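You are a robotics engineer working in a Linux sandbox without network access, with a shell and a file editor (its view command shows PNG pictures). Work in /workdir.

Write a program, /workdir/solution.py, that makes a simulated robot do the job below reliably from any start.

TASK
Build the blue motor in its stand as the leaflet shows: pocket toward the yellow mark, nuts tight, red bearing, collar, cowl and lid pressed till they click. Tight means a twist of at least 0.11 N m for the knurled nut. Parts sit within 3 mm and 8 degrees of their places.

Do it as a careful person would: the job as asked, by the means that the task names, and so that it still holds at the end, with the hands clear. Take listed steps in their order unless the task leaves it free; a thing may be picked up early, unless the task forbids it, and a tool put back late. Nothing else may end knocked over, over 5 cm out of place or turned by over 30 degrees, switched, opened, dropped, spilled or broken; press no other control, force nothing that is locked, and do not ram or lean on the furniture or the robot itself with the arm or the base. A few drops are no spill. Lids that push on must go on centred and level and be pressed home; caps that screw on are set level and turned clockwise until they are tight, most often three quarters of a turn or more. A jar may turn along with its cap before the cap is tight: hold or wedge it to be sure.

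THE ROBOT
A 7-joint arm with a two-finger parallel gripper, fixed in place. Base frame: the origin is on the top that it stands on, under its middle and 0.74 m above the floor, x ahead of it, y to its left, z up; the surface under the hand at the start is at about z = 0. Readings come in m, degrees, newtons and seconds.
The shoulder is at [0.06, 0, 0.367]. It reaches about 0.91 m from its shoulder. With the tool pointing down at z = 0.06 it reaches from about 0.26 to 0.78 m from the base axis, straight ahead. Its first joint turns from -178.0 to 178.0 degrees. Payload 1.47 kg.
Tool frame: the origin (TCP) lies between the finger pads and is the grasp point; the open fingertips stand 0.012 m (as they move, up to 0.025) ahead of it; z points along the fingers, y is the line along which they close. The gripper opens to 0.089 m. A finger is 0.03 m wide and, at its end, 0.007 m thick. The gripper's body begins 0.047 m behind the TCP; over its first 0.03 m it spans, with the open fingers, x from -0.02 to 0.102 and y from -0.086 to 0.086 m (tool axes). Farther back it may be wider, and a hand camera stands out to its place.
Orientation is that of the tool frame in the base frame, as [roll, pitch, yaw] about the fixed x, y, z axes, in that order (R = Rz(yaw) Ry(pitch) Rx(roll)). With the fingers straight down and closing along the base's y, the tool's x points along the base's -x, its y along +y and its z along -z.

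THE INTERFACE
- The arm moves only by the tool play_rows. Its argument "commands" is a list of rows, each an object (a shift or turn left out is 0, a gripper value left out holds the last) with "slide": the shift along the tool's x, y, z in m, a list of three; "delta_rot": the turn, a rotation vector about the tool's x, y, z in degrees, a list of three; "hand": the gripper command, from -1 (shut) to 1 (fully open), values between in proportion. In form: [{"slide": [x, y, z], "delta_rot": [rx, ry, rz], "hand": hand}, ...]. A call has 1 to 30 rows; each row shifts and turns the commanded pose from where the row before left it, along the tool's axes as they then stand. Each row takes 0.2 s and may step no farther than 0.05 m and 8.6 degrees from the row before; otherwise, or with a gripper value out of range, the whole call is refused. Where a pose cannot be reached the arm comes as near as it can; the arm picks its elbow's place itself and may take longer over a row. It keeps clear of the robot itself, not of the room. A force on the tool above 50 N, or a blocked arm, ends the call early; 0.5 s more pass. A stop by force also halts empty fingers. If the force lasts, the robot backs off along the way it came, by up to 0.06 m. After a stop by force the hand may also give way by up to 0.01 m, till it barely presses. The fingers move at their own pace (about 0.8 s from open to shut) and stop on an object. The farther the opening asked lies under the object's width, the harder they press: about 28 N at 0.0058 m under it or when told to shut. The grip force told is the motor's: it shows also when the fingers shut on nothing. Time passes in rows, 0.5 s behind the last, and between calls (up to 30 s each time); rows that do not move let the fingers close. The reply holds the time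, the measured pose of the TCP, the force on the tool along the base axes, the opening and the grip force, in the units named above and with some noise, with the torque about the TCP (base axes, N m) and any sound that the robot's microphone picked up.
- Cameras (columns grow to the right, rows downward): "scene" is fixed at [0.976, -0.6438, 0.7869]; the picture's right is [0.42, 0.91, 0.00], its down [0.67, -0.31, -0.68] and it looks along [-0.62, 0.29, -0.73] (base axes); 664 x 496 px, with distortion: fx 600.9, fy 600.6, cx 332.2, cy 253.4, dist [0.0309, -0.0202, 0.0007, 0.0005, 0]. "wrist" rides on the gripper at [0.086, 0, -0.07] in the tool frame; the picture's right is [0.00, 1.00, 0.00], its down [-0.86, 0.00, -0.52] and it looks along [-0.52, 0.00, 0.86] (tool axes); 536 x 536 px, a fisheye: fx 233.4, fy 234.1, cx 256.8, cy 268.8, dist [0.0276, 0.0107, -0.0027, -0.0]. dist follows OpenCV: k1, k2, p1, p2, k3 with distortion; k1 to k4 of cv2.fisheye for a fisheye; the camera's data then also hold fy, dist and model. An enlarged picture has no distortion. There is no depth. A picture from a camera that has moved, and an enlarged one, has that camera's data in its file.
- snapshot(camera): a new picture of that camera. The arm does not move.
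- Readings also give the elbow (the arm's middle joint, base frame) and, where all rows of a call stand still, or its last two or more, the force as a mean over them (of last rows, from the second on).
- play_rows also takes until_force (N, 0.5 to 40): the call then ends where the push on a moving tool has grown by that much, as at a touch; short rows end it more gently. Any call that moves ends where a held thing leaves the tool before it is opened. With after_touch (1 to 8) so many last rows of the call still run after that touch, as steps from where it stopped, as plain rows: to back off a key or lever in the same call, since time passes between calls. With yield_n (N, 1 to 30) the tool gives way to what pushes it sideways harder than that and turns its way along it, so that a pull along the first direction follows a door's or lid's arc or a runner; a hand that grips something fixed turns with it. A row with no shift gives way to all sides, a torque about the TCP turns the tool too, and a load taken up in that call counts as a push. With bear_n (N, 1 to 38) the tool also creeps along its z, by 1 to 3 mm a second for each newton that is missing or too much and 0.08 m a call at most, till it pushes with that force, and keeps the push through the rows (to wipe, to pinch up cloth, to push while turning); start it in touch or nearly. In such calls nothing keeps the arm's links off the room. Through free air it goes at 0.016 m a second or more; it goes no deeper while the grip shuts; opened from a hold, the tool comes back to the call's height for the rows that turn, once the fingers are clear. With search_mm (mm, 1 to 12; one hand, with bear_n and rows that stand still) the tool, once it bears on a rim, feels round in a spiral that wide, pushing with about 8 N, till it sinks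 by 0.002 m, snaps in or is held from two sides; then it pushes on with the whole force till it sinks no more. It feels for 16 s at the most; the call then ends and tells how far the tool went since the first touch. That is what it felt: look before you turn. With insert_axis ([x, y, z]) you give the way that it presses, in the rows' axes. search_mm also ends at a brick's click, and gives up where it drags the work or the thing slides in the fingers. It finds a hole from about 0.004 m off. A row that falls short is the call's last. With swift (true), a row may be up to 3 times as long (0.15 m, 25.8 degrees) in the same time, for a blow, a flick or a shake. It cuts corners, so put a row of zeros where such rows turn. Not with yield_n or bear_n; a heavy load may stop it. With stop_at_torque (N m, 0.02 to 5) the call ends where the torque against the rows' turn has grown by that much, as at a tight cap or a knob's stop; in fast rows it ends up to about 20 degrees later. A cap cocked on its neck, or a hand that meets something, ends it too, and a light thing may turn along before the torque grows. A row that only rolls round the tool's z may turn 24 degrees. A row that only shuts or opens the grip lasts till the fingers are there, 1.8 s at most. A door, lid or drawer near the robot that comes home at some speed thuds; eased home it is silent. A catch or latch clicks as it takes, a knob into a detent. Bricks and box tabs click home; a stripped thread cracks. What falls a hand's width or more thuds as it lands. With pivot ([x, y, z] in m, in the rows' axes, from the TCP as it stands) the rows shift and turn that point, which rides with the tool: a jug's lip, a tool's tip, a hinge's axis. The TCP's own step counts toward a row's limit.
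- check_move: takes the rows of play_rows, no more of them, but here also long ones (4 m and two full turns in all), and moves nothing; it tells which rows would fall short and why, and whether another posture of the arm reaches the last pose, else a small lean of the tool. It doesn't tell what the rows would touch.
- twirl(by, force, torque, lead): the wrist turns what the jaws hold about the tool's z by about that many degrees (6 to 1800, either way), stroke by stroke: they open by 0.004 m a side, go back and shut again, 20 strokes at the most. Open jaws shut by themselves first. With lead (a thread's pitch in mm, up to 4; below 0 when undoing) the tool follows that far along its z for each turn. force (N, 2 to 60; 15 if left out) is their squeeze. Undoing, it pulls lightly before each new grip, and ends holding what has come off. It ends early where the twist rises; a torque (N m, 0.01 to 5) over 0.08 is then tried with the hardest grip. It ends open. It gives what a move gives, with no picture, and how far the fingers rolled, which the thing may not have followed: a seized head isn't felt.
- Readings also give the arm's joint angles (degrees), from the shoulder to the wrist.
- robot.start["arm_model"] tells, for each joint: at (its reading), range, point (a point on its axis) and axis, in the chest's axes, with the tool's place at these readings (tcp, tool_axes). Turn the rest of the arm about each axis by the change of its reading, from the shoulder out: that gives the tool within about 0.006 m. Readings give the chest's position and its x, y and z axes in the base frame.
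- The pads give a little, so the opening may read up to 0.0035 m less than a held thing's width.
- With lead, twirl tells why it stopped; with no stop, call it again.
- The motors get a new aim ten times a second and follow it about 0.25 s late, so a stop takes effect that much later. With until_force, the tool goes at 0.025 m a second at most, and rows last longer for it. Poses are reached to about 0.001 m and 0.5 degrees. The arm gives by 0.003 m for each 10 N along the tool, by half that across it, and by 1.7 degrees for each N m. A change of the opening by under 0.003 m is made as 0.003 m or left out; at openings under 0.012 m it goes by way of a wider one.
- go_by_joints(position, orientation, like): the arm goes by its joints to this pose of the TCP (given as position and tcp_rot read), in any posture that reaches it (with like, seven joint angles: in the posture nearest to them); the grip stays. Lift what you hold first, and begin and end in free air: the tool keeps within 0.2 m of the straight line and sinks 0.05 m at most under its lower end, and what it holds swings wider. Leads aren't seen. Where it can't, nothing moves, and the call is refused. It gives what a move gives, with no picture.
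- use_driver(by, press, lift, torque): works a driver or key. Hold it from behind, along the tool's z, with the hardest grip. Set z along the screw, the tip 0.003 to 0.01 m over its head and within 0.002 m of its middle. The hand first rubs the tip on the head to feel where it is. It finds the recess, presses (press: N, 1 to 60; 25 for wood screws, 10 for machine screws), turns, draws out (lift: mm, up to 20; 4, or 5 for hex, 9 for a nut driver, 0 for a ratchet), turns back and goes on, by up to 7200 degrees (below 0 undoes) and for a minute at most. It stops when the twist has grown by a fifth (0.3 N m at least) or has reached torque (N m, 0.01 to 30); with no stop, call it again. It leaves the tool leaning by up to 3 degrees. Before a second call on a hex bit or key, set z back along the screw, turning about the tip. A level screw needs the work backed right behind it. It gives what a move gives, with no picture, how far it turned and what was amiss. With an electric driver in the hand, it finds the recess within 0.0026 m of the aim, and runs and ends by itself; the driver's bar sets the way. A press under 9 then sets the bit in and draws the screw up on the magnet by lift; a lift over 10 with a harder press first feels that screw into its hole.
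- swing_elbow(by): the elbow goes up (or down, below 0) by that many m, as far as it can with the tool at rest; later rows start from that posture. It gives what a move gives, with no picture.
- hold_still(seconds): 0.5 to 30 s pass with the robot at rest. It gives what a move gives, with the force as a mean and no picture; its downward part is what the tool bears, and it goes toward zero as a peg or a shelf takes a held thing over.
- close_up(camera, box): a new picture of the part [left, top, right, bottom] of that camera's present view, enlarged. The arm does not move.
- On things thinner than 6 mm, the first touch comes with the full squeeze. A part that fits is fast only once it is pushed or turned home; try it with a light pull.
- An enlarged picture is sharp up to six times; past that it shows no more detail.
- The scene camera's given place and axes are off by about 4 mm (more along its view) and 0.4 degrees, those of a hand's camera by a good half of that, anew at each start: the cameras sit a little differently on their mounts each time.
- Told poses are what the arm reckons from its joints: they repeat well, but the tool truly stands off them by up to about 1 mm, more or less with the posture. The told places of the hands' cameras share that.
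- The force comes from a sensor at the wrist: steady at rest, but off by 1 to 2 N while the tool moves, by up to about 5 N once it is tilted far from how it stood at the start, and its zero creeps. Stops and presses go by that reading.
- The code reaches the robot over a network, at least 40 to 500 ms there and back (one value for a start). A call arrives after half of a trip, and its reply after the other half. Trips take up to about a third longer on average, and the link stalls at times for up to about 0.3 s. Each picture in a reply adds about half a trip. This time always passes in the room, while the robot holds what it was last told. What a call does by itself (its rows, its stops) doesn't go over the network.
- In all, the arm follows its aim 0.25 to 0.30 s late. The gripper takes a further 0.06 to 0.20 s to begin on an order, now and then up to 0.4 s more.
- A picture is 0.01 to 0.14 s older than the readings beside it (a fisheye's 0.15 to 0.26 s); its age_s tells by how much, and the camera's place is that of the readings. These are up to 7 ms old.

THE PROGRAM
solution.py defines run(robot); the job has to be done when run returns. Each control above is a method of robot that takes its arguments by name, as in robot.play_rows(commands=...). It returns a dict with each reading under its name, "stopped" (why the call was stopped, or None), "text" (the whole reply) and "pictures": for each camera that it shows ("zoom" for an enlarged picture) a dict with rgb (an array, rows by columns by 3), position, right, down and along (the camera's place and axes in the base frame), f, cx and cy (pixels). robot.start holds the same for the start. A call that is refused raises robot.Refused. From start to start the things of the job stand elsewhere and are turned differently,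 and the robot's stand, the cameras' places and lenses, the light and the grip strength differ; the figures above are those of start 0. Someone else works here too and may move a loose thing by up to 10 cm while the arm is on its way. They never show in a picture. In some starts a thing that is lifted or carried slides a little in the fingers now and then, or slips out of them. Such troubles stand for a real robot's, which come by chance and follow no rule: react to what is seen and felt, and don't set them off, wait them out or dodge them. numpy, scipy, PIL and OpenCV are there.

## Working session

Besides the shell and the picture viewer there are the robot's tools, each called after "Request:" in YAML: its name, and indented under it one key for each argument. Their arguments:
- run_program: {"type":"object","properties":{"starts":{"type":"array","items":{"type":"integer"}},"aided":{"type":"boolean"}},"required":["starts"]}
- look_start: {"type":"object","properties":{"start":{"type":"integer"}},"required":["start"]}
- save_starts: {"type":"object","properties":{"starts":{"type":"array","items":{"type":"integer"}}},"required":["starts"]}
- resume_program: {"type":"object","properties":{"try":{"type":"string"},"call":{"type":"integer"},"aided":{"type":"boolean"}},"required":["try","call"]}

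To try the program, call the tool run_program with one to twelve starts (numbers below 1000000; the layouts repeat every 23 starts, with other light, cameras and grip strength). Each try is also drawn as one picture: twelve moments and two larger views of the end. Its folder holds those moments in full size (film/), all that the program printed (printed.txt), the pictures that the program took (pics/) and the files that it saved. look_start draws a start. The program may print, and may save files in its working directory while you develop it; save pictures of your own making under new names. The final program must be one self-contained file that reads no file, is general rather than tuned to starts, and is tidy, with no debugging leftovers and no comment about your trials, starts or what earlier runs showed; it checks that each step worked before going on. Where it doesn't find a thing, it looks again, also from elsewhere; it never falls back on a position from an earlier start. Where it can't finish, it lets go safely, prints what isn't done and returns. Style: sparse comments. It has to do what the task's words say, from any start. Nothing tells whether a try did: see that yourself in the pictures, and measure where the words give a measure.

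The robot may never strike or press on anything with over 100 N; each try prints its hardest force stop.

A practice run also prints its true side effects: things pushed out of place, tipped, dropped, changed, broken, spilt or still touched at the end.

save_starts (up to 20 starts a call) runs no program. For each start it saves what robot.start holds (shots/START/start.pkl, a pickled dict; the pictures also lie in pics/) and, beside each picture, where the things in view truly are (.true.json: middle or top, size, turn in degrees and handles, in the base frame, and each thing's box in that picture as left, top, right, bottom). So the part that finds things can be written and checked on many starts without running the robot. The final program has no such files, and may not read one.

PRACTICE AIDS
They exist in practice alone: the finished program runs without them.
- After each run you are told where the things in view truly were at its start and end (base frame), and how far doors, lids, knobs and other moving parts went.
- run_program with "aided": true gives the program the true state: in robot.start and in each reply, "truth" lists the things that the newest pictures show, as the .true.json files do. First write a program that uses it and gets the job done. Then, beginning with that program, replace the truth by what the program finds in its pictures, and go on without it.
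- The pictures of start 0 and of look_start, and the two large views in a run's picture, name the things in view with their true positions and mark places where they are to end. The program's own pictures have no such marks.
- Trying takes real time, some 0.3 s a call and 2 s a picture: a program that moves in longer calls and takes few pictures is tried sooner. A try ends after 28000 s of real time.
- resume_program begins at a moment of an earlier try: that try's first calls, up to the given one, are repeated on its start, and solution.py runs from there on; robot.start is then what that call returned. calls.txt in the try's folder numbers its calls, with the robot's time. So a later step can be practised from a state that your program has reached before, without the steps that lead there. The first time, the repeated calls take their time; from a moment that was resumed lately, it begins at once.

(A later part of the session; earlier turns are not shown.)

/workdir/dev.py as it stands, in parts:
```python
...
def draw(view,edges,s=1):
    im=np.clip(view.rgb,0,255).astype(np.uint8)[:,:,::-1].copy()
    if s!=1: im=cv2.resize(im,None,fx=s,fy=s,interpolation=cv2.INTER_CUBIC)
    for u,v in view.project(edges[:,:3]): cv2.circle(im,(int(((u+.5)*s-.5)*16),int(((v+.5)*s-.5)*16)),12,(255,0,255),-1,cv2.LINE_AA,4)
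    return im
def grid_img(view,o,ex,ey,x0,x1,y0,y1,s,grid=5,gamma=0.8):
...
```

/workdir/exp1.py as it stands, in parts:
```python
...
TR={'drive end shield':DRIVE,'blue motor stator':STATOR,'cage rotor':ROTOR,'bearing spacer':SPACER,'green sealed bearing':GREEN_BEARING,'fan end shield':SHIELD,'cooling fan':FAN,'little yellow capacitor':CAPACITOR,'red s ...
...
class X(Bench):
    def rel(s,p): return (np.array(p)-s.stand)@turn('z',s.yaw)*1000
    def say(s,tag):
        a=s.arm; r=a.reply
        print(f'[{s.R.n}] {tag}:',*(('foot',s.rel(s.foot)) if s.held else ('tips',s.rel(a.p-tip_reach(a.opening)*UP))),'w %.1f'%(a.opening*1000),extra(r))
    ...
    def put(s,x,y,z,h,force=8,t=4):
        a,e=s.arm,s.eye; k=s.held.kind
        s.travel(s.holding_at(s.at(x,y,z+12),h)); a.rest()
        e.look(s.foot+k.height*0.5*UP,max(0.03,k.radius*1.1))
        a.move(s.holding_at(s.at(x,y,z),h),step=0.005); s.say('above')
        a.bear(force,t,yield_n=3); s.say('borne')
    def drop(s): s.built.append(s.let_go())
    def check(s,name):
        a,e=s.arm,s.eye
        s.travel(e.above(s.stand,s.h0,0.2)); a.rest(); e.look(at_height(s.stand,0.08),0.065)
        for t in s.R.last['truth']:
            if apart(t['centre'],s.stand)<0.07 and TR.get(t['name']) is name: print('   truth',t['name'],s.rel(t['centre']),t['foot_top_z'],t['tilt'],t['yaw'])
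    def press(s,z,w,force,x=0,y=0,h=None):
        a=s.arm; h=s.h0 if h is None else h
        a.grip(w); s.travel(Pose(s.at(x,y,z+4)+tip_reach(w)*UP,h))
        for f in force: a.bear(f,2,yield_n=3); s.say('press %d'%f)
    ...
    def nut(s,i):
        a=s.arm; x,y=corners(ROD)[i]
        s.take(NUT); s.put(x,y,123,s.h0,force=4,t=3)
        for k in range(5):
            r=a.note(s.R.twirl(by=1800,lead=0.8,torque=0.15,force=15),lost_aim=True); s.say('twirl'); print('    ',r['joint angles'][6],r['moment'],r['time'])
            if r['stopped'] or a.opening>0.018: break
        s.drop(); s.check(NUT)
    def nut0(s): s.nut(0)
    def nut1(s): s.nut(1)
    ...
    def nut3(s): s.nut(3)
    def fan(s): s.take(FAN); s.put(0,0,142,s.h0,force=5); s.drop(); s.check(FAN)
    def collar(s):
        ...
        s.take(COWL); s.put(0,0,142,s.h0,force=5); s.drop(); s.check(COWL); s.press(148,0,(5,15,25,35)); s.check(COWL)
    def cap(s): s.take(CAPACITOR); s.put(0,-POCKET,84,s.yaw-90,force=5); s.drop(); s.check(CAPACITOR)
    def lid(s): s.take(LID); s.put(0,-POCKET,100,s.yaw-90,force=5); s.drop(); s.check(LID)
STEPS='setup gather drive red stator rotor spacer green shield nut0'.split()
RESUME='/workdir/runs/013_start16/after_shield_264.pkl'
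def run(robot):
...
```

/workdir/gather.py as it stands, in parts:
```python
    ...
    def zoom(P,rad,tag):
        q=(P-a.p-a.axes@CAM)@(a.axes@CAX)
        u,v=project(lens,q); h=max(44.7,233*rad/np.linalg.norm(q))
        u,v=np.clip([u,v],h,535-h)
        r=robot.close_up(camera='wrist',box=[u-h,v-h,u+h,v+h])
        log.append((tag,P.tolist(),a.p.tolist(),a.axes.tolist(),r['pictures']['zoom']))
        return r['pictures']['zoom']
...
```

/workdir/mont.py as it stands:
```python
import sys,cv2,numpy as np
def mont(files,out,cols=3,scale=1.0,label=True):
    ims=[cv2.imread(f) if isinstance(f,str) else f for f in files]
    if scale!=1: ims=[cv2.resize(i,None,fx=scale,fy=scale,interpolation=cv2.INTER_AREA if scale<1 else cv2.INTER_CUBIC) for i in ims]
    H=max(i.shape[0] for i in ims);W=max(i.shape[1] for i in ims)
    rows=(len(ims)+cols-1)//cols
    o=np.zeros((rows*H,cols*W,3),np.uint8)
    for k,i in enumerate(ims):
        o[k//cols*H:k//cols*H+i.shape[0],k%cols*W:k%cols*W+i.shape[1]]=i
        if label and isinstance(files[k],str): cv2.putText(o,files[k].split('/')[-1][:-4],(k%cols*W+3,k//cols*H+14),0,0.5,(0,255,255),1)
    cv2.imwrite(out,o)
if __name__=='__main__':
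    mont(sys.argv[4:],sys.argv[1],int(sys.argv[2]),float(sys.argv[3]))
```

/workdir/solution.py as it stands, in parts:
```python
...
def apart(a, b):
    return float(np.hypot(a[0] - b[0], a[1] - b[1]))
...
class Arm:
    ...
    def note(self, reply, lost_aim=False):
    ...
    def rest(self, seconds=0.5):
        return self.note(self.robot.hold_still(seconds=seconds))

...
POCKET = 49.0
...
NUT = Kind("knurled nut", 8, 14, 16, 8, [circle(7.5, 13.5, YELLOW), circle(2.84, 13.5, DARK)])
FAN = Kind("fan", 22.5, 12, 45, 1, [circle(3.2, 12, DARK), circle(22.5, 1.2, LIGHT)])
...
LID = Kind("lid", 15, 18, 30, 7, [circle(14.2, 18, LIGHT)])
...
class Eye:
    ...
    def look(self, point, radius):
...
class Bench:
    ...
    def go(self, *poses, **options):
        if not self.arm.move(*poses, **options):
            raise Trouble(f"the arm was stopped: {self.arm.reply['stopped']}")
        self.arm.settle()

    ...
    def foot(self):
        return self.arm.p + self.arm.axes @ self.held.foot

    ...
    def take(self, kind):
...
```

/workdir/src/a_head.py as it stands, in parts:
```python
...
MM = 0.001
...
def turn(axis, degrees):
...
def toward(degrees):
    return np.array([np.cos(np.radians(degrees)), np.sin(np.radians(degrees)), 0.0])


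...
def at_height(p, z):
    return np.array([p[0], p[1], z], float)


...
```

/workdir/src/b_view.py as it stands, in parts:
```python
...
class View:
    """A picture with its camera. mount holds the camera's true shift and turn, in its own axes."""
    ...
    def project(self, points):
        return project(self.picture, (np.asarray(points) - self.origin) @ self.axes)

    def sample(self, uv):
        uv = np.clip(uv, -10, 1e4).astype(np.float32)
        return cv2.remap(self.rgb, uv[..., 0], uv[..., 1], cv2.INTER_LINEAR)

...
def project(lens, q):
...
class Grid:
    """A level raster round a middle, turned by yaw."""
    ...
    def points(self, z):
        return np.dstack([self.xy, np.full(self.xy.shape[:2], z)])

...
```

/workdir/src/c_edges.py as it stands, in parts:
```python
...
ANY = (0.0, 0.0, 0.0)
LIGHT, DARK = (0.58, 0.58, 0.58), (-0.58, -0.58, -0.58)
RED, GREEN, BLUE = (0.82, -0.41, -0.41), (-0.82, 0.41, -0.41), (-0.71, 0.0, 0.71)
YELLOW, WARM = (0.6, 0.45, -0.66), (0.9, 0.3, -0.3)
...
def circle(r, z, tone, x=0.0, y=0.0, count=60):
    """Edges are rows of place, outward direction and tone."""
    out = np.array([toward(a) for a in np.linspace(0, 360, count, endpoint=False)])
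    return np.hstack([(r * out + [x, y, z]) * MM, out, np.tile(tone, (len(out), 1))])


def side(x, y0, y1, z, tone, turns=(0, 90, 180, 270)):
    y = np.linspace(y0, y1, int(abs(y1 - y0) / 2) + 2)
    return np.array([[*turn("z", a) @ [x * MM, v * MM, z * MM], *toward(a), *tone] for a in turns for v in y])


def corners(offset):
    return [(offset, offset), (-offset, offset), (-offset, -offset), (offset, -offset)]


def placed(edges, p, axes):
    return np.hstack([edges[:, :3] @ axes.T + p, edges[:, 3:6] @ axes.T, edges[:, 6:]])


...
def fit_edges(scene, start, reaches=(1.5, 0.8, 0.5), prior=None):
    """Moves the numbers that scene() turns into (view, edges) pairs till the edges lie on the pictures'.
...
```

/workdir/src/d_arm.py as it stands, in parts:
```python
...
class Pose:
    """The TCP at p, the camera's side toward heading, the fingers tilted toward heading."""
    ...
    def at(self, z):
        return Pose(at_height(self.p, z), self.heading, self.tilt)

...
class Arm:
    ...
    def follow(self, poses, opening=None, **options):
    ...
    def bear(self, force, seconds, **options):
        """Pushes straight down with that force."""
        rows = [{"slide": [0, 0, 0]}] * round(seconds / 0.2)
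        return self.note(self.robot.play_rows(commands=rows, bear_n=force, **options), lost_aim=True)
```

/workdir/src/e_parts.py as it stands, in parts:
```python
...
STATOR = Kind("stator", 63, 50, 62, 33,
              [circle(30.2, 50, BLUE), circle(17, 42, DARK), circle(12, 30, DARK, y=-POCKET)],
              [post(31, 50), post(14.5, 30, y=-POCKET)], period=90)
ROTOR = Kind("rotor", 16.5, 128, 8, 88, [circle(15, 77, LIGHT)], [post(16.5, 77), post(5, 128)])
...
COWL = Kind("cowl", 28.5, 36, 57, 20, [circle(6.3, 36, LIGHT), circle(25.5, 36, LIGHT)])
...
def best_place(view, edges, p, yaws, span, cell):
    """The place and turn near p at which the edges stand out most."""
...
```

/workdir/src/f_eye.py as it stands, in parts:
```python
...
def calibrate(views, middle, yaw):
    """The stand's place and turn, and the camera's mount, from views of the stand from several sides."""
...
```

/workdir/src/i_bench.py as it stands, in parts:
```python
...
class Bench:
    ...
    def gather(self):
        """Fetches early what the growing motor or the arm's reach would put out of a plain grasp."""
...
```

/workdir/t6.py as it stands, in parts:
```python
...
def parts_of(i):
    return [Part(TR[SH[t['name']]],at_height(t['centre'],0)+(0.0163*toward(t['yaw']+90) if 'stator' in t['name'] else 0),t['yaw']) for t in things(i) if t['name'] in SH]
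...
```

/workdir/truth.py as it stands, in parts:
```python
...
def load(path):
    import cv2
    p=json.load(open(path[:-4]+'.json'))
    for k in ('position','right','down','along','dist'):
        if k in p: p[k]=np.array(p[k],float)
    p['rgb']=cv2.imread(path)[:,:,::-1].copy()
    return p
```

View /workdir/v/a.png

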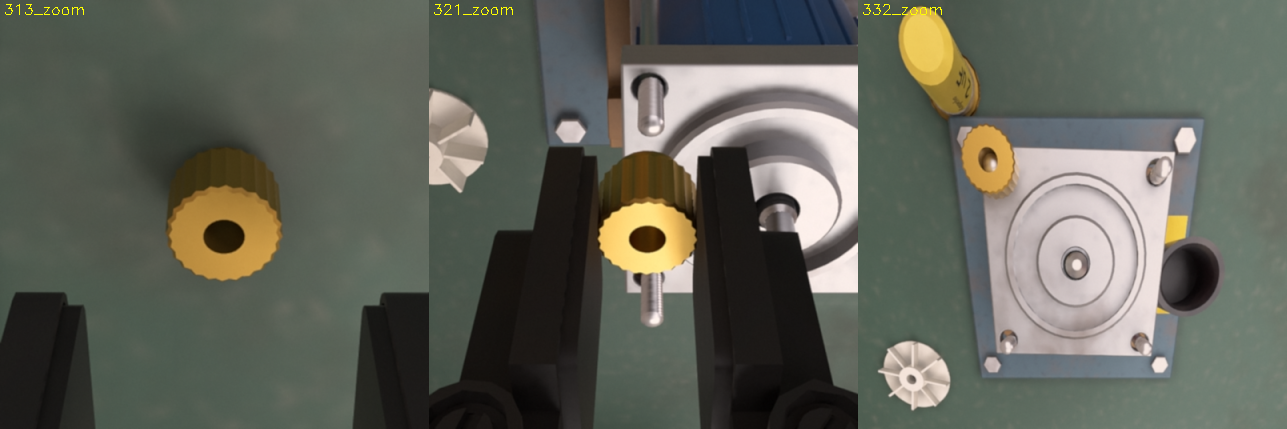

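View /workdir/v/b.png

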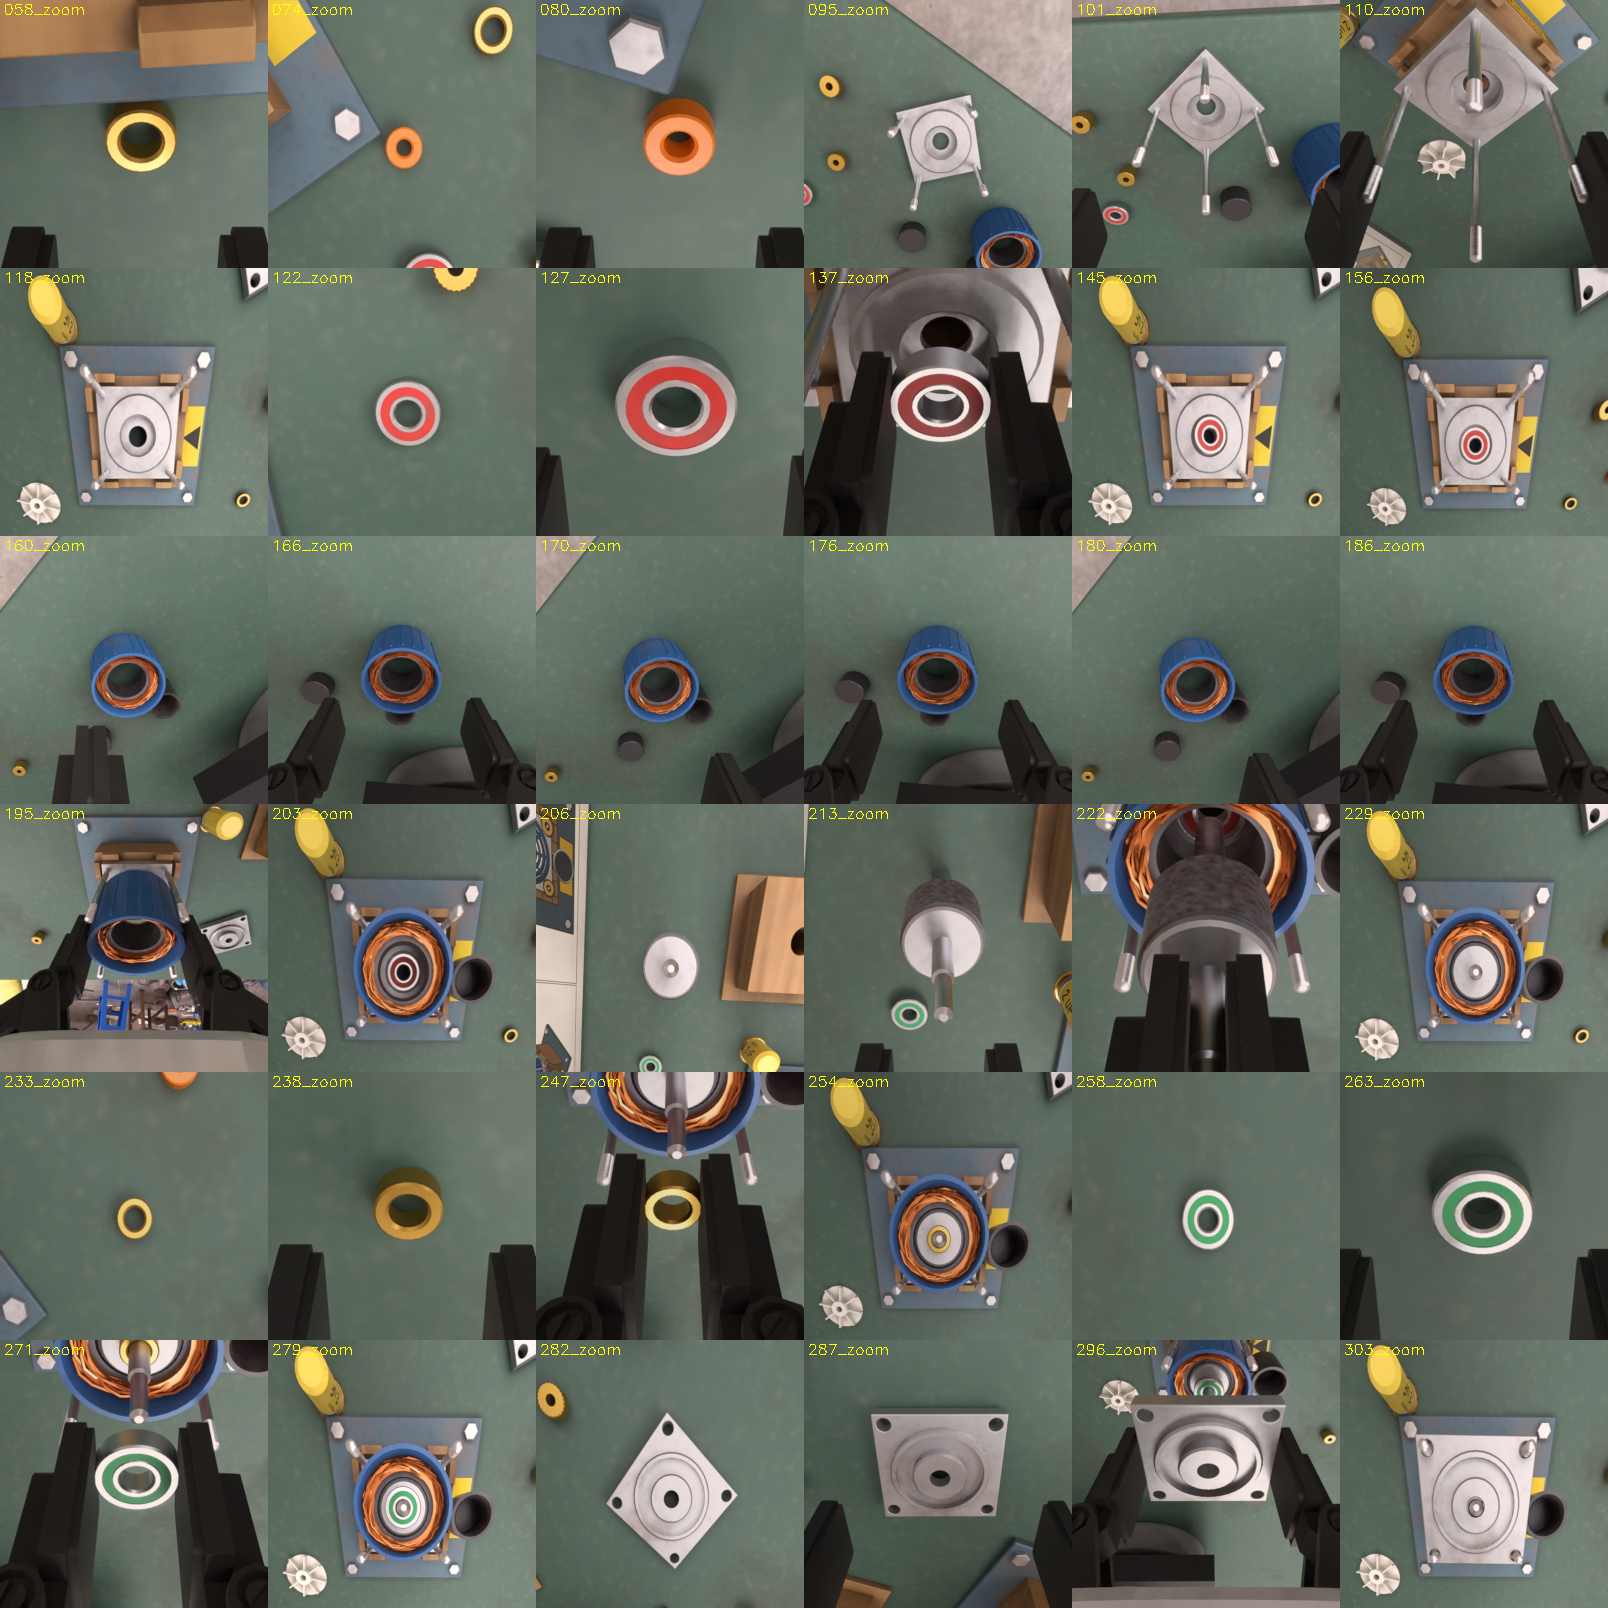

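```bash
cd /workdir && python3 - <<'EOF'
s=open('exp1.py').read()
a=s.index("        for k in range(5):"); b=s.index("    def nut0")
s=s[:a]+'''        for k in range(4):
            r=a.note(s.R.twirl(by=(360,1800,1800,1800)[k] if i==0 else 1800,lead=(0.8,1.5,1.0,2)[i],torque=0.15,force=15),lost_aim=True); s.say('twirl'); print('    ',r['joint angles'][6],r['moment'],r['time'],r['stopped'],[k for k in r if k not in ('position','tcp_rot','ft_force','moment','grip_width','grip_force','joint angles','elbow','text','time','truth','pictures')])
            a.rest(); s.eye.look(s.foot,0.03)
            for t in s.R.last['truth']:
                if t['name']=='knurled nut' and apart(t['centre'],s.foot)<0.01: print('    nut',s.rel(t['centre']),t['yaw'])
            if r['stopped'] or 'tight' in r['text'] or 'twist' in r['text']: break
        s.drop()
'''+s[b:]
s=s.replace("shield nut0'","shield nut0 nut1'")
open('exp1.py','w').write(s)
EOF
cat src/[a-y]_*.py exp1.py > solution.py; python3 -c "import solution"
```

```text
(no output)
```

Request:
resume_program:
  try: "runs/013_start16"
  call: 264
  aided: true

```text
start 16: the program ran to its end; ended at 815 s after 59 calls; force stops 0; side effects: none; picture: runs/015_start16/film.png
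truly, at the start (base frame, m): drive end shield middle [0.272, -0.028, 0.04], turned -84.0 degrees; blue motor stator middle [0.118, -0.222, 0.025], turned -173.0 degrees; cage rotor middle [0.592, 0.019, 0.064], turned -143.0 degrees; bearing spacer middle [0.376, -0.14, 0.004], turned -94.0 degrees; green sealed bearing middle [0.509, 0.035, 0.004], turned 16.0 degrees; fan end shield middle [0.584, -0.224, 0.009], turned -65.0 degrees; cooling fan middle [0.385, -0.014, 0.006], turned 167.0 degrees; little yellow capacitor middle [0.527, -0.063, 0.022], turned 73.0 degrees; red sealed bearing middle [0.322, -0.177, 0.004], turned 131.0 degrees; knurled nut middle [0.299, -0.228, 0.007], turned -62.0 degrees; knurled nut middle [0.324, -0.284, 0.007], turned -35.0 degrees; knurled nut middle [0.479, -0.252, 0.007], turned -70.0 degrees; knurled nut middle [0.658, -0.179, 0.007], turned 84.0 degrees; fan collar middle [0.375, -0.196, 0.004], turned 49.0 degrees; blue fan cowl middle [0.7, -0.253, 0.018], turned -134.0 degrees; pocket lid middle [0.202, -0.189, 0.009], turned 86.0 degrees
truly, at the end (base frame, m): drive end shield middle [0.449, -0.124, 0.08], turned -90.0 degrees; blue motor stator middle [0.448, -0.141, 0.074], turned -5.0 degrees; cage rotor middle [0.45, -0.124, 0.074], turned -145.0 degrees; green sealed bearing middle [0.45, -0.124, 0.101], turned 12.0 degrees; fan end shield middle [0.45, -0.124, 0.105], turned 0.0 degrees; cooling fan middle [0.385, -0.014, 0.006], turned 167.0 degrees; little yellow capacitor middle [0.527, -0.063, 0.022], turned 73.0 degrees; knurled nut middle [0.423, -0.098, 0.114], turned -37.0 degrees; knurled nut middle [0.324, -0.284, 0.007], turned -35.0 degrees; knurled nut middle [0.476, -0.098, 0.114],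 turned 109.0 degrees; knurled nut middle [0.658, -0.179, 0.007], turned 84.0 degrees; fan collar middle [0.421, -0.288, 0.004], turned 43.0 degrees; blue fan cowl middle [0.7, -0.253, 0.018], turned -134.0 degrees; pocket lid middle [0.202, -0.189, 0.009], turned 86.0 degrees; rotor rest middle [0.61, -0.065, 0.024], turned 0.0 degrees; leaflet middle [0.525, 0.197, 0.133], turned -9.0 degrees
[276] lift knurled nut True True tilt 0 roll 0 w 16.0 [-0. -0.  0.] [ 0.1 -0.  32.8] 
[281] above: foot [ 27.5  26.  123.4] w 16.0 
[282] borne: foot [ 28.4  26.3 118.8] w 16.0 mean force: [-0.25, -0.18, 3.0]
[283] twirl: foot [ 26.9  25.9 115.4] w 24.8 mean force: [0.39, 0.04, -0.34] | fingers rolled: 360.0 | strokes: 4
     -12.2 [0.0, 0.04, 0.0] 467.0 None ['stopped', 'mean force', 'chest position', 'chest axes', 'fingers rolled', 'strokes']
    nut [ 26.4  25.6 118. ] -36.0
[286] twirl: foot [ 25.6  26.4 111.2] w 24.8 mean force: [0.57, 0.44, -0.57] | fingers rolled: 1110.0 | strokes: 7
     175.2 [-0.04, 0.07, 0.0] 536.2 None ['stopped', 'mean force', 'chest position', 'chest axes', 'fingers rolled', 'strokes']
    nut [ 26.4  25.6 116. ] -67.0
[289] twirl: foot [ 27.2  25.5 108.6] w 24.8 mean force: [0.59, 0.06, -0.72] | fingers rolled: 903.0 | strokes: 9 | stopped: the twist at the wrist rose to the torque asked for
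     41.7 [-0.03, 0.06, 0.0] 619.6 the twist at the wrist rose to the torque asked for ['stopped', 'mean force', 'chest position', 'chest axes', 'fingers rolled', 'strokes']
    nut [ 27.4  24.6 114. ] 107.0
[306] lift knurled nut True True tilt 0 roll 0 w 16.0 [-0.   0.2  0. ] [ 0.1 -0.  33.1] 
[311] above: foot [-27.5  26.7 123. ] w 16.0 
[312] borne: foot [-27.2  26.2 111.7] w 16.0 mean force: [-0.66, -0.36, 2.25]
[313] twirl: foot [-26.8  26.4 108.1] w 24.4 mean force: [0.57, 0.34, -0.87] | fingers rolled: 1110.0 | strokes: 7
     175.2 [-0.04, 0.06, 0.01] 713.2 None ['stopped', 'mean force', 'chest position', 'chest axes', 'fingers rolled', 'strokes']
    nut [-26.6  25.7 116. ] -49.0
[316] twirl: foot [-26.6  26.3 105. ] w 24.4 mean force: [0.35, 0.62, -0.79] | fingers rolled: 900.0 | strokes: 6
     174.9 [-0.08, 0.05, 0.0] 775.7 None ['stopped', 'mean force', 'chest position', 'chest axes', 'fingers rolled', 'strokes']
    nut [-26.6  25.7 114. ] 131.0
[319] twirl: foot [-26.4  26.  104.3] w 24.8 mean force: [0.47, 0.63, -0.83] | fingers rolled: 133.0 | strokes: 4 | stopped: the twist at the wrist rose to the torque asked for
     80.4 [-0.11, 0.05, 0.01] 811.7 the twist at the wrist rose to the torque asked for ['stopped', 'mean force', 'chest position', 'chest axes', 'fingers rolled', 'strokes']
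    nut [-26.6  25.7 114. ] -37.0
```

```bash
cd /workdir && ls runs/015_start16/*.pkl && tail -1 runs/015_start16/calls.txt && python3 - <<'EOF'
s=open('src/d_arm.py').read()
s+='''
    def unwind(self):
        """Turns the last joint back to its middle."""
        pose, by = self.pose, self.reply["joint angles"][6]
        n = int(abs(by) / 8) + 1
        return self.follow([Pose(pose.p, pose.heading + by * (k + 1) / n) for k in range(n)])
'''
open('src/d_arm.py','w').write(s)
s=open('exp1.py').read()
a=s.index("        for k in range(4):"); b=s.index("    def nut0")
s=s[:a]+'''        if s.foot[2]>0.114: a.bear(8,1,search_mm=3); s.say('search')
        for k in range(5):
            r=a.note(s.R.twirl(by=1800,lead=0.8,torque=0.15,force=15),lost_aim=True); s.say('twirl')
            if r['stopped']: break
        if i==3:
            for tq in (0.15,0.2,0.25,0.3,0.4):
                r=a.note(s.R.twirl(by=180,lead=0.8,torque=tq,force=15),lost_aim=True); s.say('tq %g'%tq); a.rest(); s.eye.look(s.foot,0.03)
                for t in s.R.last['truth']:
                    if t['name']=='knurled nut' and apart(t['centre'],s.foot)<0.01: print('    nut',s.rel(t['centre']),t['yaw'])
        s.drop(); s.go(a.pose.at(0.19)); a.unwind(); s.press(122,0,(3,),x,y)
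'''+s[b:]
s=s.replace("s.take(NUT); s.put(x,y,123,s.h0,force=4,t=3)","s.take(NUT); s.put(x+2*(i==2),y,123,s.h0,force=4,t=3)")
s=s.replace("shield nut0 nut1'","shield nut0 nut1 nut2 nut3 fan collar cowl cap lid'")
import glob
s=s.replace('runs/013_start16/after_shield_264.pkl',glob.glob('runs/015_start16/after_nut1*')[0])
s=s.replace("s.take(FAN); s.put(0,0,142,s.h0,force=5);","s.take(FAN); s.put(0,0,142,s.h0,force=5); s.arm.bear(12,1); s.say('12');")
s=s.replace("s.put(0,-POCKET,84,s.yaw-90,force=5); s.drop()","s.put(-4,-POCKET,84,s.yaw-90,force=5); s.drop()").replace("s.put(0,-POCKET,100,s.yaw-90,force=5); s.drop(); s.check(LID)","s.put(-4,-POCKET,100,s.yaw-90,force=5); s.drop(); s.check(LID); s.press(102,0,(5,15,25,35),-4,-POCKET-5,s.yaw-90); s.check(LID)")
open('exp1.py','w').write(s)
EOF
cat src/[a-y]_*.py exp1.py > solution.py; python3 -c "import solution"
```

```text
runs/015_start16/after_nut0_293.pkl
runs/015_start16/after_nut1_323.pkl
323 815.2 s play_rows
```

Request:
resume_program:
  try: "runs/015_start16"
  call: 323
  aided: true

```text
start 16: the program crashed; ended at 1373 s after 127 calls; force stops 0; side effects: none; picture: runs/016_start16/film.png
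truly, at the start (base frame, m): drive end shield middle [0.272, -0.028, 0.04], turned -84.0 degrees; blue motor stator middle [0.118, -0.222, 0.025], turned -173.0 degrees; cage rotor middle [0.592, 0.019, 0.064], turned -143.0 degrees; bearing spacer middle [0.376, -0.14, 0.004], turned -94.0 degrees; green sealed bearing middle [0.509, 0.035, 0.004], turned 16.0 degrees; fan end shield middle [0.584, -0.224, 0.009], turned -65.0 degrees; cooling fan middle [0.385, -0.014, 0.006], turned 167.0 degrees; little yellow capacitor middle [0.527, -0.063, 0.022], turned 73.0 degrees; red sealed bearing middle [0.322, -0.177, 0.004], turned 131.0 degrees; knurled nut middle [0.299, -0.228, 0.007], turned -62.0 degrees; knurled nut middle [0.324, -0.284, 0.007], turned -35.0 degrees; knurled nut middle [0.479, -0.252, 0.007], turned -70.0 degrees; knurled nut middle [0.658, -0.179, 0.007], turned 84.0 degrees; fan collar middle [0.375, -0.196, 0.004], turned 49.0 degrees; blue fan cowl middle [0.7, -0.253, 0.018], turned -134.0 degrees; pocket lid middle [0.202, -0.189, 0.009], turned 86.0 degrees
truly, at the end (base frame, m): drive end shield middle [0.45, -0.125, 0.08], turned -90.0 degrees; blue motor stator middle [0.449, -0.141, 0.074], turned -5.0 degrees; fan end shield middle [0.451, -0.124, 0.105], turned -1.0 degrees; cooling fan middle [0.451, -0.125, 0.121], turned 120.0 degrees; little yellow capacitor middle [0.527, -0.063, 0.022], turned 73.0 degrees; knurled nut middle [0.424, -0.098, 0.114], turned -37.0 degrees; knurled nut middle [0.424, -0.151, 0.114], turned 4.0 degrees; knurled nut middle [0.477, -0.152, 0.114], turned 61.0 degrees; fan collar middle [0.451, -0.125, 0.132], turned 80.0 degrees; blue fan cowl middle [0.7, -0.253, 0.018], turned -134.0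 degrees; pocket lid middle [0.202, -0.189, 0.009], turned 86.0 degrees; rotor rest middle [0.61, -0.065, 0.024], turned 0.0 degrees; leaflet middle [0.525, 0.197, 0.133], turned -9.0 degrees
w 24.8 mean force: [0.29, 0.72, -0.42] | fingers rolled: 1030.0 | strokes: 9 | stopped: the twist at the wrist rose to the torque asked for
[374] tq 0.15: foot [ 26.4 -27.7 107.7] w 24.8 mean force: [0.27, 0.89, -0.49] | fingers rolled: 1.0 | strokes: 2 | stopped: the twist at the wrist rose to the torque asked for
    nut [ 26.3 -28.4 114. ] 71.0
[377] tq 0.2: foot [ 26.3 -27.7 107.5] w 24.8 mean force: [0.46, 0.94, -0.48] | fingers rolled: 180.0 | strokes: 3
    nut [ 26.3 -28.4 114. ] 67.0
[380] tq 0.25: foot [ 26.2 -28.2 107.7] w 24.8 mean force: [0.07, 1.17, -0.62] | fingers rolled: 180.0 | strokes: 3
    nut [ 26.3 -28.4 114. ] 65.0
[383] tq 0.3: foot [ 26.4 -27.3 107.4] w 24.8 mean force: [0.24, 0.99, -0.63] | fingers rolled: 180.0 | strokes: 3
    nut [ 26.3 -28.4 114. ] 63.0
[386] tq 0.4: foot [ 26.9 -27.7 107.9] w 24.8 mean force: [0.38, 0.79, -0.63] | fingers rolled: 180.0 | strokes: 4
    nut [ 27.3 -28.4 114. ] 61.0
[396] press 3: tips [ 26.2 -26.2 121.3] w 0.0 mean force: [-0.61, 1.23, 2.02]
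[408] lift fan True True tilt 0 roll 50 w 43.5 [ 0. -0.  0.] [-0.2 -0.  24.2] 
[413] above: foot [ -0.7   0.3 141.8] w 43.5 
[414] borne: foot [  0.9  -0.4 114.9] w 43.5 mean force: [0.72, 0.66, 1.92]
[415] 12: foot [  2.   -0.3 115. ] w 43.5 mean force: [-0.95, 1.05, 11.32]
   truth cooling fan [  1.4  -1.4 121. ] [0.114, 0.127] 1 120.0
[433] lift collar True True tilt 0 roll 0 w 14.8 [0.1 0.  0. ] [ 0.   0.  27.6] 
[438] above: foot [  0.2   0.  142.4] w 14.8 
[439] borne: foot [  1.4  -0.1 128.3] w 14.8 mean force: [-0.23, 0.79, 3.4]
[440] press 15: foot [  1.9  -0.3 128.1] w 14.8 mean force: [-2.76, 1.29, 14.3]
[441] press 25: foot [  3.   -1.1 123.9] w 14.8 mean force: [-3.52, 1.57, 22.65]
[442] press 35: foot [  2.8  -1.3 123.5] w 14.8 mean force: [-3.96, 1.46, 33.76]
   truth fan collar [  1.4  -1.4 132. ] [0.128, 0.136] 0 80.0
Traceback (most recent call last):
  File "solution.py", line 897, in run
    getattr(s,STEPS[i])()
    ~~~~~~~~~~~~~~~~~~~^^
  File "solution.py", line 880, in cowl
    s.take(COWL); s.put(0,0,142,s.h0,force=5); s.drop(); s.check(COWL); s.press(148,0,(5,15,25,35)); s.check(COWL)
    ~~~~~~^^^^^^
  File "solution.py", line 786, in take
    raise Trouble(f"{kind.name} not seen")
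<run_path>.Trouble: cowl not seen
```

```bash
cd /workdir && head -12 runs/016_start16/printed.txt | cut -c1-260; ls runs/016_start16/*.pkl; cd runs/016_start16/pics; python3 ../../../mont.py ../../../v/a.png 4 0.7 $(ls *zoom.png | tail -9 | head -9 | sed -n '1,2p;3,4p;6,9p')
```

```text
[336] lift knurled nut True True tilt 0 roll 0 w 15.5 [-0. -0.  0.] [ 0.6  0.  33.3] 
[341] above: foot [-24.3 -27.  123.2] w 15.5 
[342] borne: foot [-23.3 -27.2 119.1] w 15.5 mean force: [0.2, 0.89, 3.28]
[343] search: foot [-28.  -27.1 111.5] w 15.5 mean force: [0.6, 1.14, 5.92] | the tool went since the first touch: [-0.0049, 0.0005, -0.0073] | stopped in row 5: it sank and bears again, or is held from two sides; the commanded pose is now the measured one
[344] twirl: foot [-27.4 -27.3 108.9] w 24.8 mean force: [0.37, 0.49, -1.67] | fingers rolled: 1080.0 | strokes: 7
[345] twirl: foot [-27.1 -27.5 105.1] w 24.4 mean force: [0.45, 0.53, -0.88] | fingers rolled: 1040.0 | strokes: 8 | stopped: it turns too hard, or the strokes slip, at about 0.14 N m
[353] press 3: tips [-26.6 -26.2 121.1] w 0.0 mean force: [-0.88, 0.76, 2.3]
[365] lift knurled nut True True tilt 0 roll 0 w 15.5 [-0.  -0.1  0. ] [-0.4 -0.  32.5] 
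[370] above: foot [ 26.5 -27.1 123.3] w 15.5 
[371] borne: foot [ 26.2 -27.2 111.7] w 15.5 mean force: [-1.83, 0.09, 2.38]
[372] twirl: foot [ 26.5 -27.6 109.5] w 24.8 mean force: [0.59, 0.62, -1.14] | fingers rolled: 1120.0 | strokes: 7
[373] twirl: foot [ 26.5 -27.7 107.8] w 24.8 mean force: [0.29, 0.72, -0.42] | fingers rolled: 1030.0 | strokes: 9 | stopped: the twist at the wrist rose to the torque asked for
runs/016_start16/after_collar_447.pkl
runs/016_start16/after_fan_421.pkl
runs/016_start16/after_nut2_353.pkl
runs/016_start16/after_nut3_396.pkl
```

View /workdir/v/a.png

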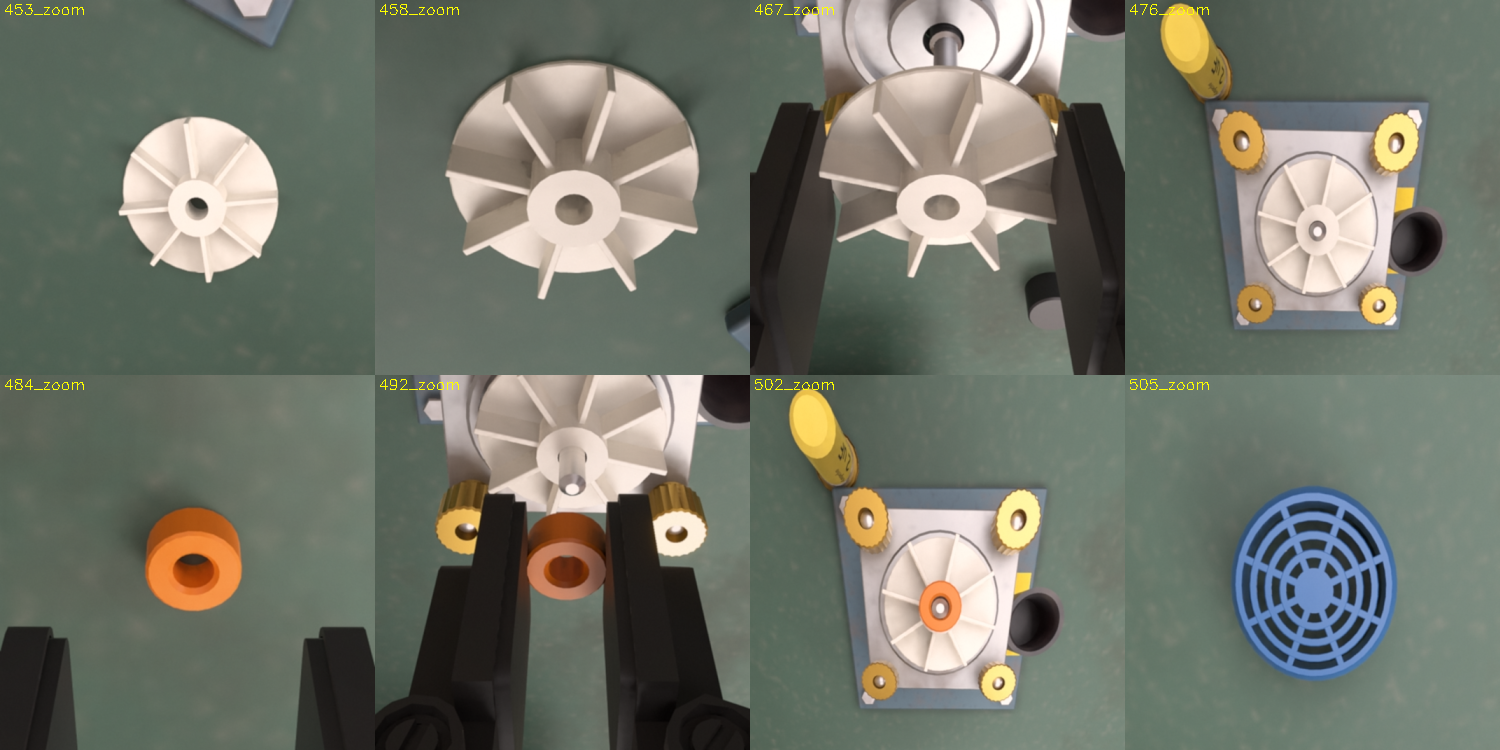

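```bash
cd /workdir && cat > t9.py <<'EOF'
from t6 import *
st=pickle.load(open('runs/016_start16/after_collar_447.pkl','rb')); g=st['eyed']['gain']; M=st['eyed']['mount']; print(g)
def V(r,n): return View(load(glob.glob(f'runs/{r:03d}_*/pics/{n:03d}_zoom.png')[0]),g,M)
T={p.kind:p for p in parts_of(16)}
if __name__=='__main__':
    ims=[]
    for v,k,z,w in ((V(16,505),COWL,36,32),(V(13,160),STATOR,50,66),(V(13,166),STATOR,50,66),(V(13,160),STATOR,32,66),(V(13,206),ROTOR,77,20),(V(13,213),ROTOR,77,20)):
        p=T[k]; ims.append(grid_img(v,at_height(p.p+[-0.0006,0.0012,0],z*MM),toward(p.yaw),toward(p.yaw-90),-w,w,-w,w,w/250,grid=5 if w<40 else 10))
    mont(ims,'v/a.png',3)
    v=V(16,505); p=T[COWL]
    best=None
    for c in Grid(p.p,0.003,0.003,0.00025).points(0.036).reshape(-1,3):
        r=np.arange(2,30,0.25); pts=c+r[:,None,None]*MM*np.array([toward(a) for a in range(0,360,5)])
        prof=np.median(v.sample(v.project(pts))[...,2],1); s=np.abs(np.diff(prof)).sum()+(np.diff(prof)**2).sum()
        if best is None or s>best[0]: best=(s,c,prof)
    d=np.diff(best[2]); print([(r[i]+.125,int(d[i])) for i in range(1,len(d)-1) if abs(d[i])>8 and abs(d[i])>=max(abs(d[i-1]),abs(d[i+1]))])
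EOF
python3 t9.py | sed 's/np.float64//g'
```

```text
[0.902 1.052 1.   ]
[((6.625), -55), ((9.375), 61), ((11.875), -48), ((14.375), 60), ((16.875), -49), ((19.375), 58), ((21.625), -58), ((24.375), 54), ((26.375), -25), ((28.125), -8)]
```

View /workdir/v/a.png

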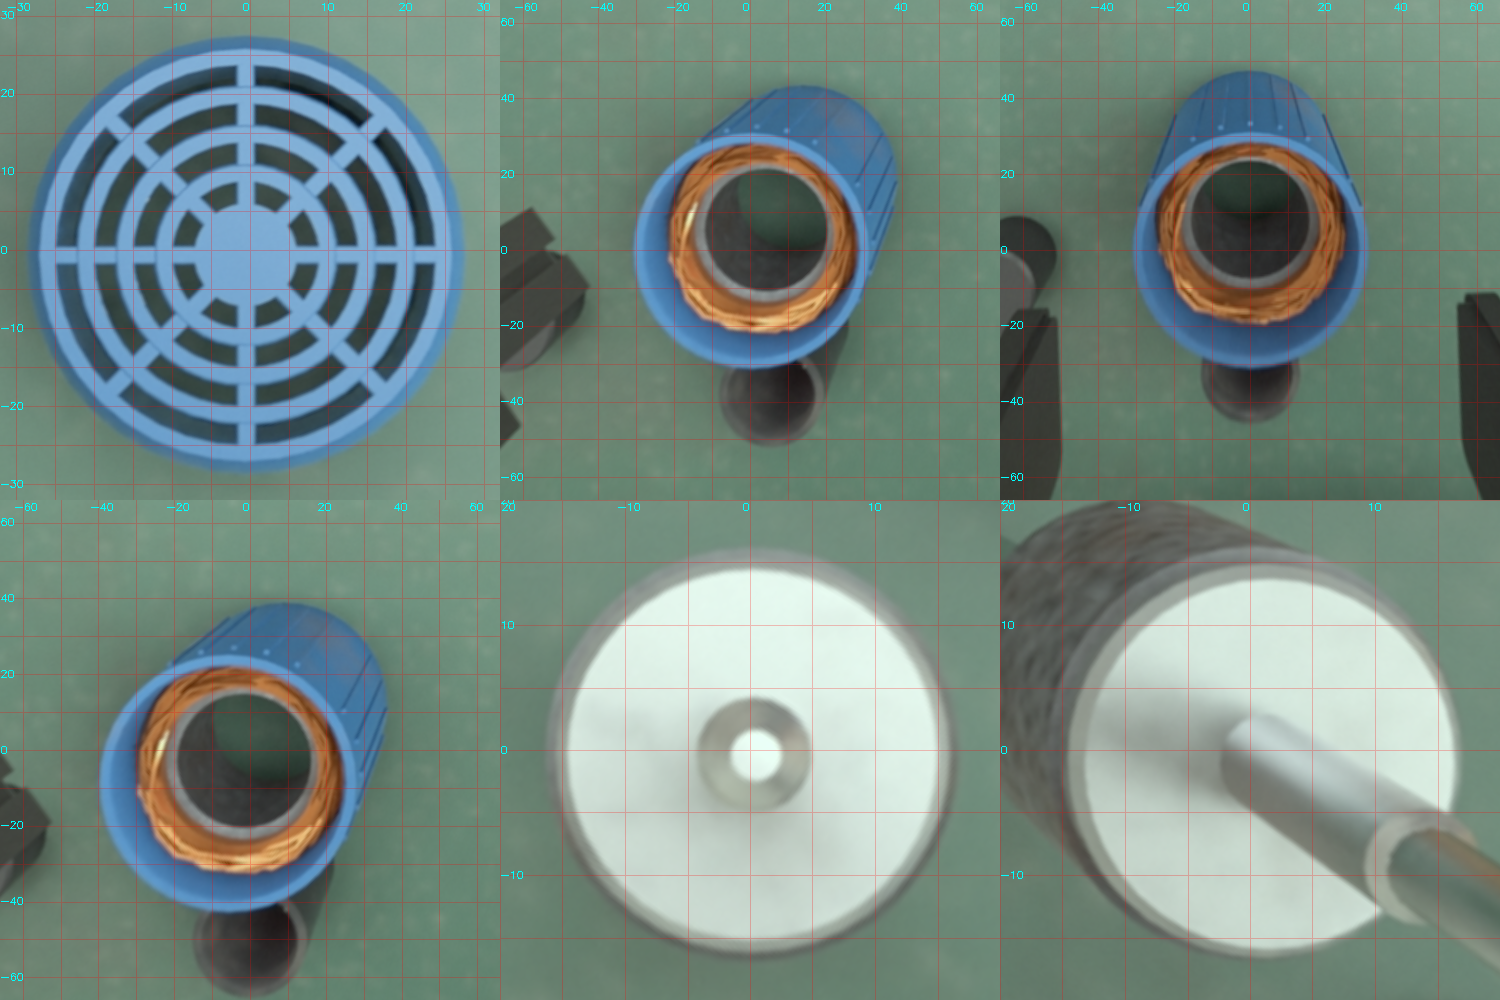

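```bash
cd /workdir && cat > t4.py <<'EOF'
from t9 import *
S,yaw,g0,log=pickle.load(open('runs/011_start0/gather.pkl','rb'))
_,_,M0,q=calibrate([View(l[4],g0) for l in log if l[0]=='cal'],at_height(S,0),yaw); print(q)
F=sorted(glob.glob('runs/006_start0/pics/*zoom.png'))
names='drive stator rotor spacer green shield fan cap red nut collar cowl lid'.split()
T0={}
for p in parts_of(0): T0.setdefault(p.kind,p)
VV={n:[View(load(F[2*i+k]),g0,M0) for k in (0,1)] for i,n in enumerate(names)}
def free(n,model,x0,views=None,part=None):
    p=part or T0[TR[n]]; views=views or VV[n]
    c,a=best_place(views[0],np.vstack(model(x0)),p.p,[p.yaw],4*MM,0.5*MM)
    def scene(x): return [(v,placed(np.vstack(model(x[3:])),at_height(x*MM,0),turn('z',x[2]))) for v in views]
    s=np.r_[c[:2]/MM,p.yaw,x0]; pr=np.r_[0,0,0.1,np.full(len(x0),0.3)]
    x,q=fit_edges(scene,s,(1.5,1.0,0.7),prior=pr); x,q=fit_edges(scene,x,(0.7,0.5,0.4),prior=pr)
    print(n,(x[:2]-p.p[:2]/MM).round(1),round(x[2]-p.yaw,1),x[3:].round(2),round(q,2)); ims.extend(draw(*a) for a in scene(x))
ims=[]
st=lambda x:[circle(x[0],50,BLUE),circle(x[1],50,DARK),circle(x[2],x[3],DARK),circle(x[4],x[5],DARK,y=-x[6])]
free('stator',st,[30,28,16.7,41,12,31,50]); free('stator',st,[30,28,16.7,41,12,31,50],[V(13,160),V(13,166),V(13,195-9)],T[STATOR]); ims.pop()
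ro=lambda x:[circle(x[0],x[1],LIGHT),circle(x[2],128,LIGHT,count=20)]
free('rotor',ro,[14.7,80,1.5]); free('rotor',ro,[14.7,80,1.5],[V(13,206),V(13,213)],T[ROTOR])
free('cowl',lambda x:[circle(r+x[1],x[0],LIGHT) for r in (11.8,16.8,21.7)]+[circle(r+x[2],x[0],DARK) for r in (14.3,19.3,24.3)],[36,0,0])
free('cap',lambda x:[circle(x[0],x[1],LIGHT),circle(x[2],x[3],YELLOW)],[8,44,11,41])
free('lid',lambda x:[circle(x[0],x[1],LIGHT)],[14.2,18])
free('nut',lambda x:[circle(x[0],x[1],YELLOW),circle(x[2],x[1],DARK)],[7.5,14,2.8])
free('fan',lambda x:[circle(x[0],x[1],DARK),circle(x[2],x[3],LIGHT)],[3.2,12,22.5,1.5])
free('drive',lambda x:[circle(x[0],x[1],DARK),circle(x[2],x[3],ANY),side(x[4],-20,20,x[5],LIGHT)],[7.6,4,14.7,12,31.85,9])
free('shield',lambda x:[circle(x[0],17,DARK),side(x[1],-28,28,x[2],LIGHT)]+[circle(x[3],x[2],DARK,*c,30) for c in corners(x[4])],[5.1,31.7,11,3.55,26.5])
free('collar',lambda x:[circle(x[0],x[1],WARM),circle(x[2],x[1],DARK)],[7.3,8,3.9])
free('spacer',lambda x:[circle(x[0],x[1],YELLOW),circle(x[2],x[1],DARK)],[7,7,4.8])
mont(ims,'v/a.png',7,0.42)
EOF
python3 t4.py
```

```text
[0.902 1.052 1.   ]
0.8794934640522876
stator [-1.4  0.4] -0.1 [31.02 28.73 17.28 38.73 12.95 30.88 49.43] 0.71
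stator [-0.6  1.1] 0.6 [31.02 28.38 17.14 37.85 13.35 31.19 49.61] 0.8
rotor [-1.5  0.5] 0.0 [14.51 80.07  1.33] 0.91
rotor [-1.   1.3] -0.0 [14.52 80.16  1.39] 0.97
cowl [-0.9  0.5] 0.2 [36.54 -0.21  0.04] 0.95
cap [-1.5  0.2] -0.0 [ 7.96 44.46 10.97 41.43] 0.91
lid [-1.2  0.5] 0.0 [13.99 17.93] 0.97
nut [-1.7 -0. ] 0.0 [ 7.41 14.3   2.81] 0.9
fan [-1.1  0.6] -0.0 [ 3.18 12.55 22.47  1.79] 0.9
drive [-1.9  0. ] -0.4 [ 7.62  3.95 14.72 12.39 31.84  8.91] 0.96
shield [-0.9 -0.1] 0.2 [ 5.14 31.84 10.53  3.61 26.56] 0.9
collar [-1.4  0.6] -0.0 [7.5  7.53 3.18] 1.0
spacer [-1.5  0.1] 0.0 [7.4  6.23 4.26] 0.93
```

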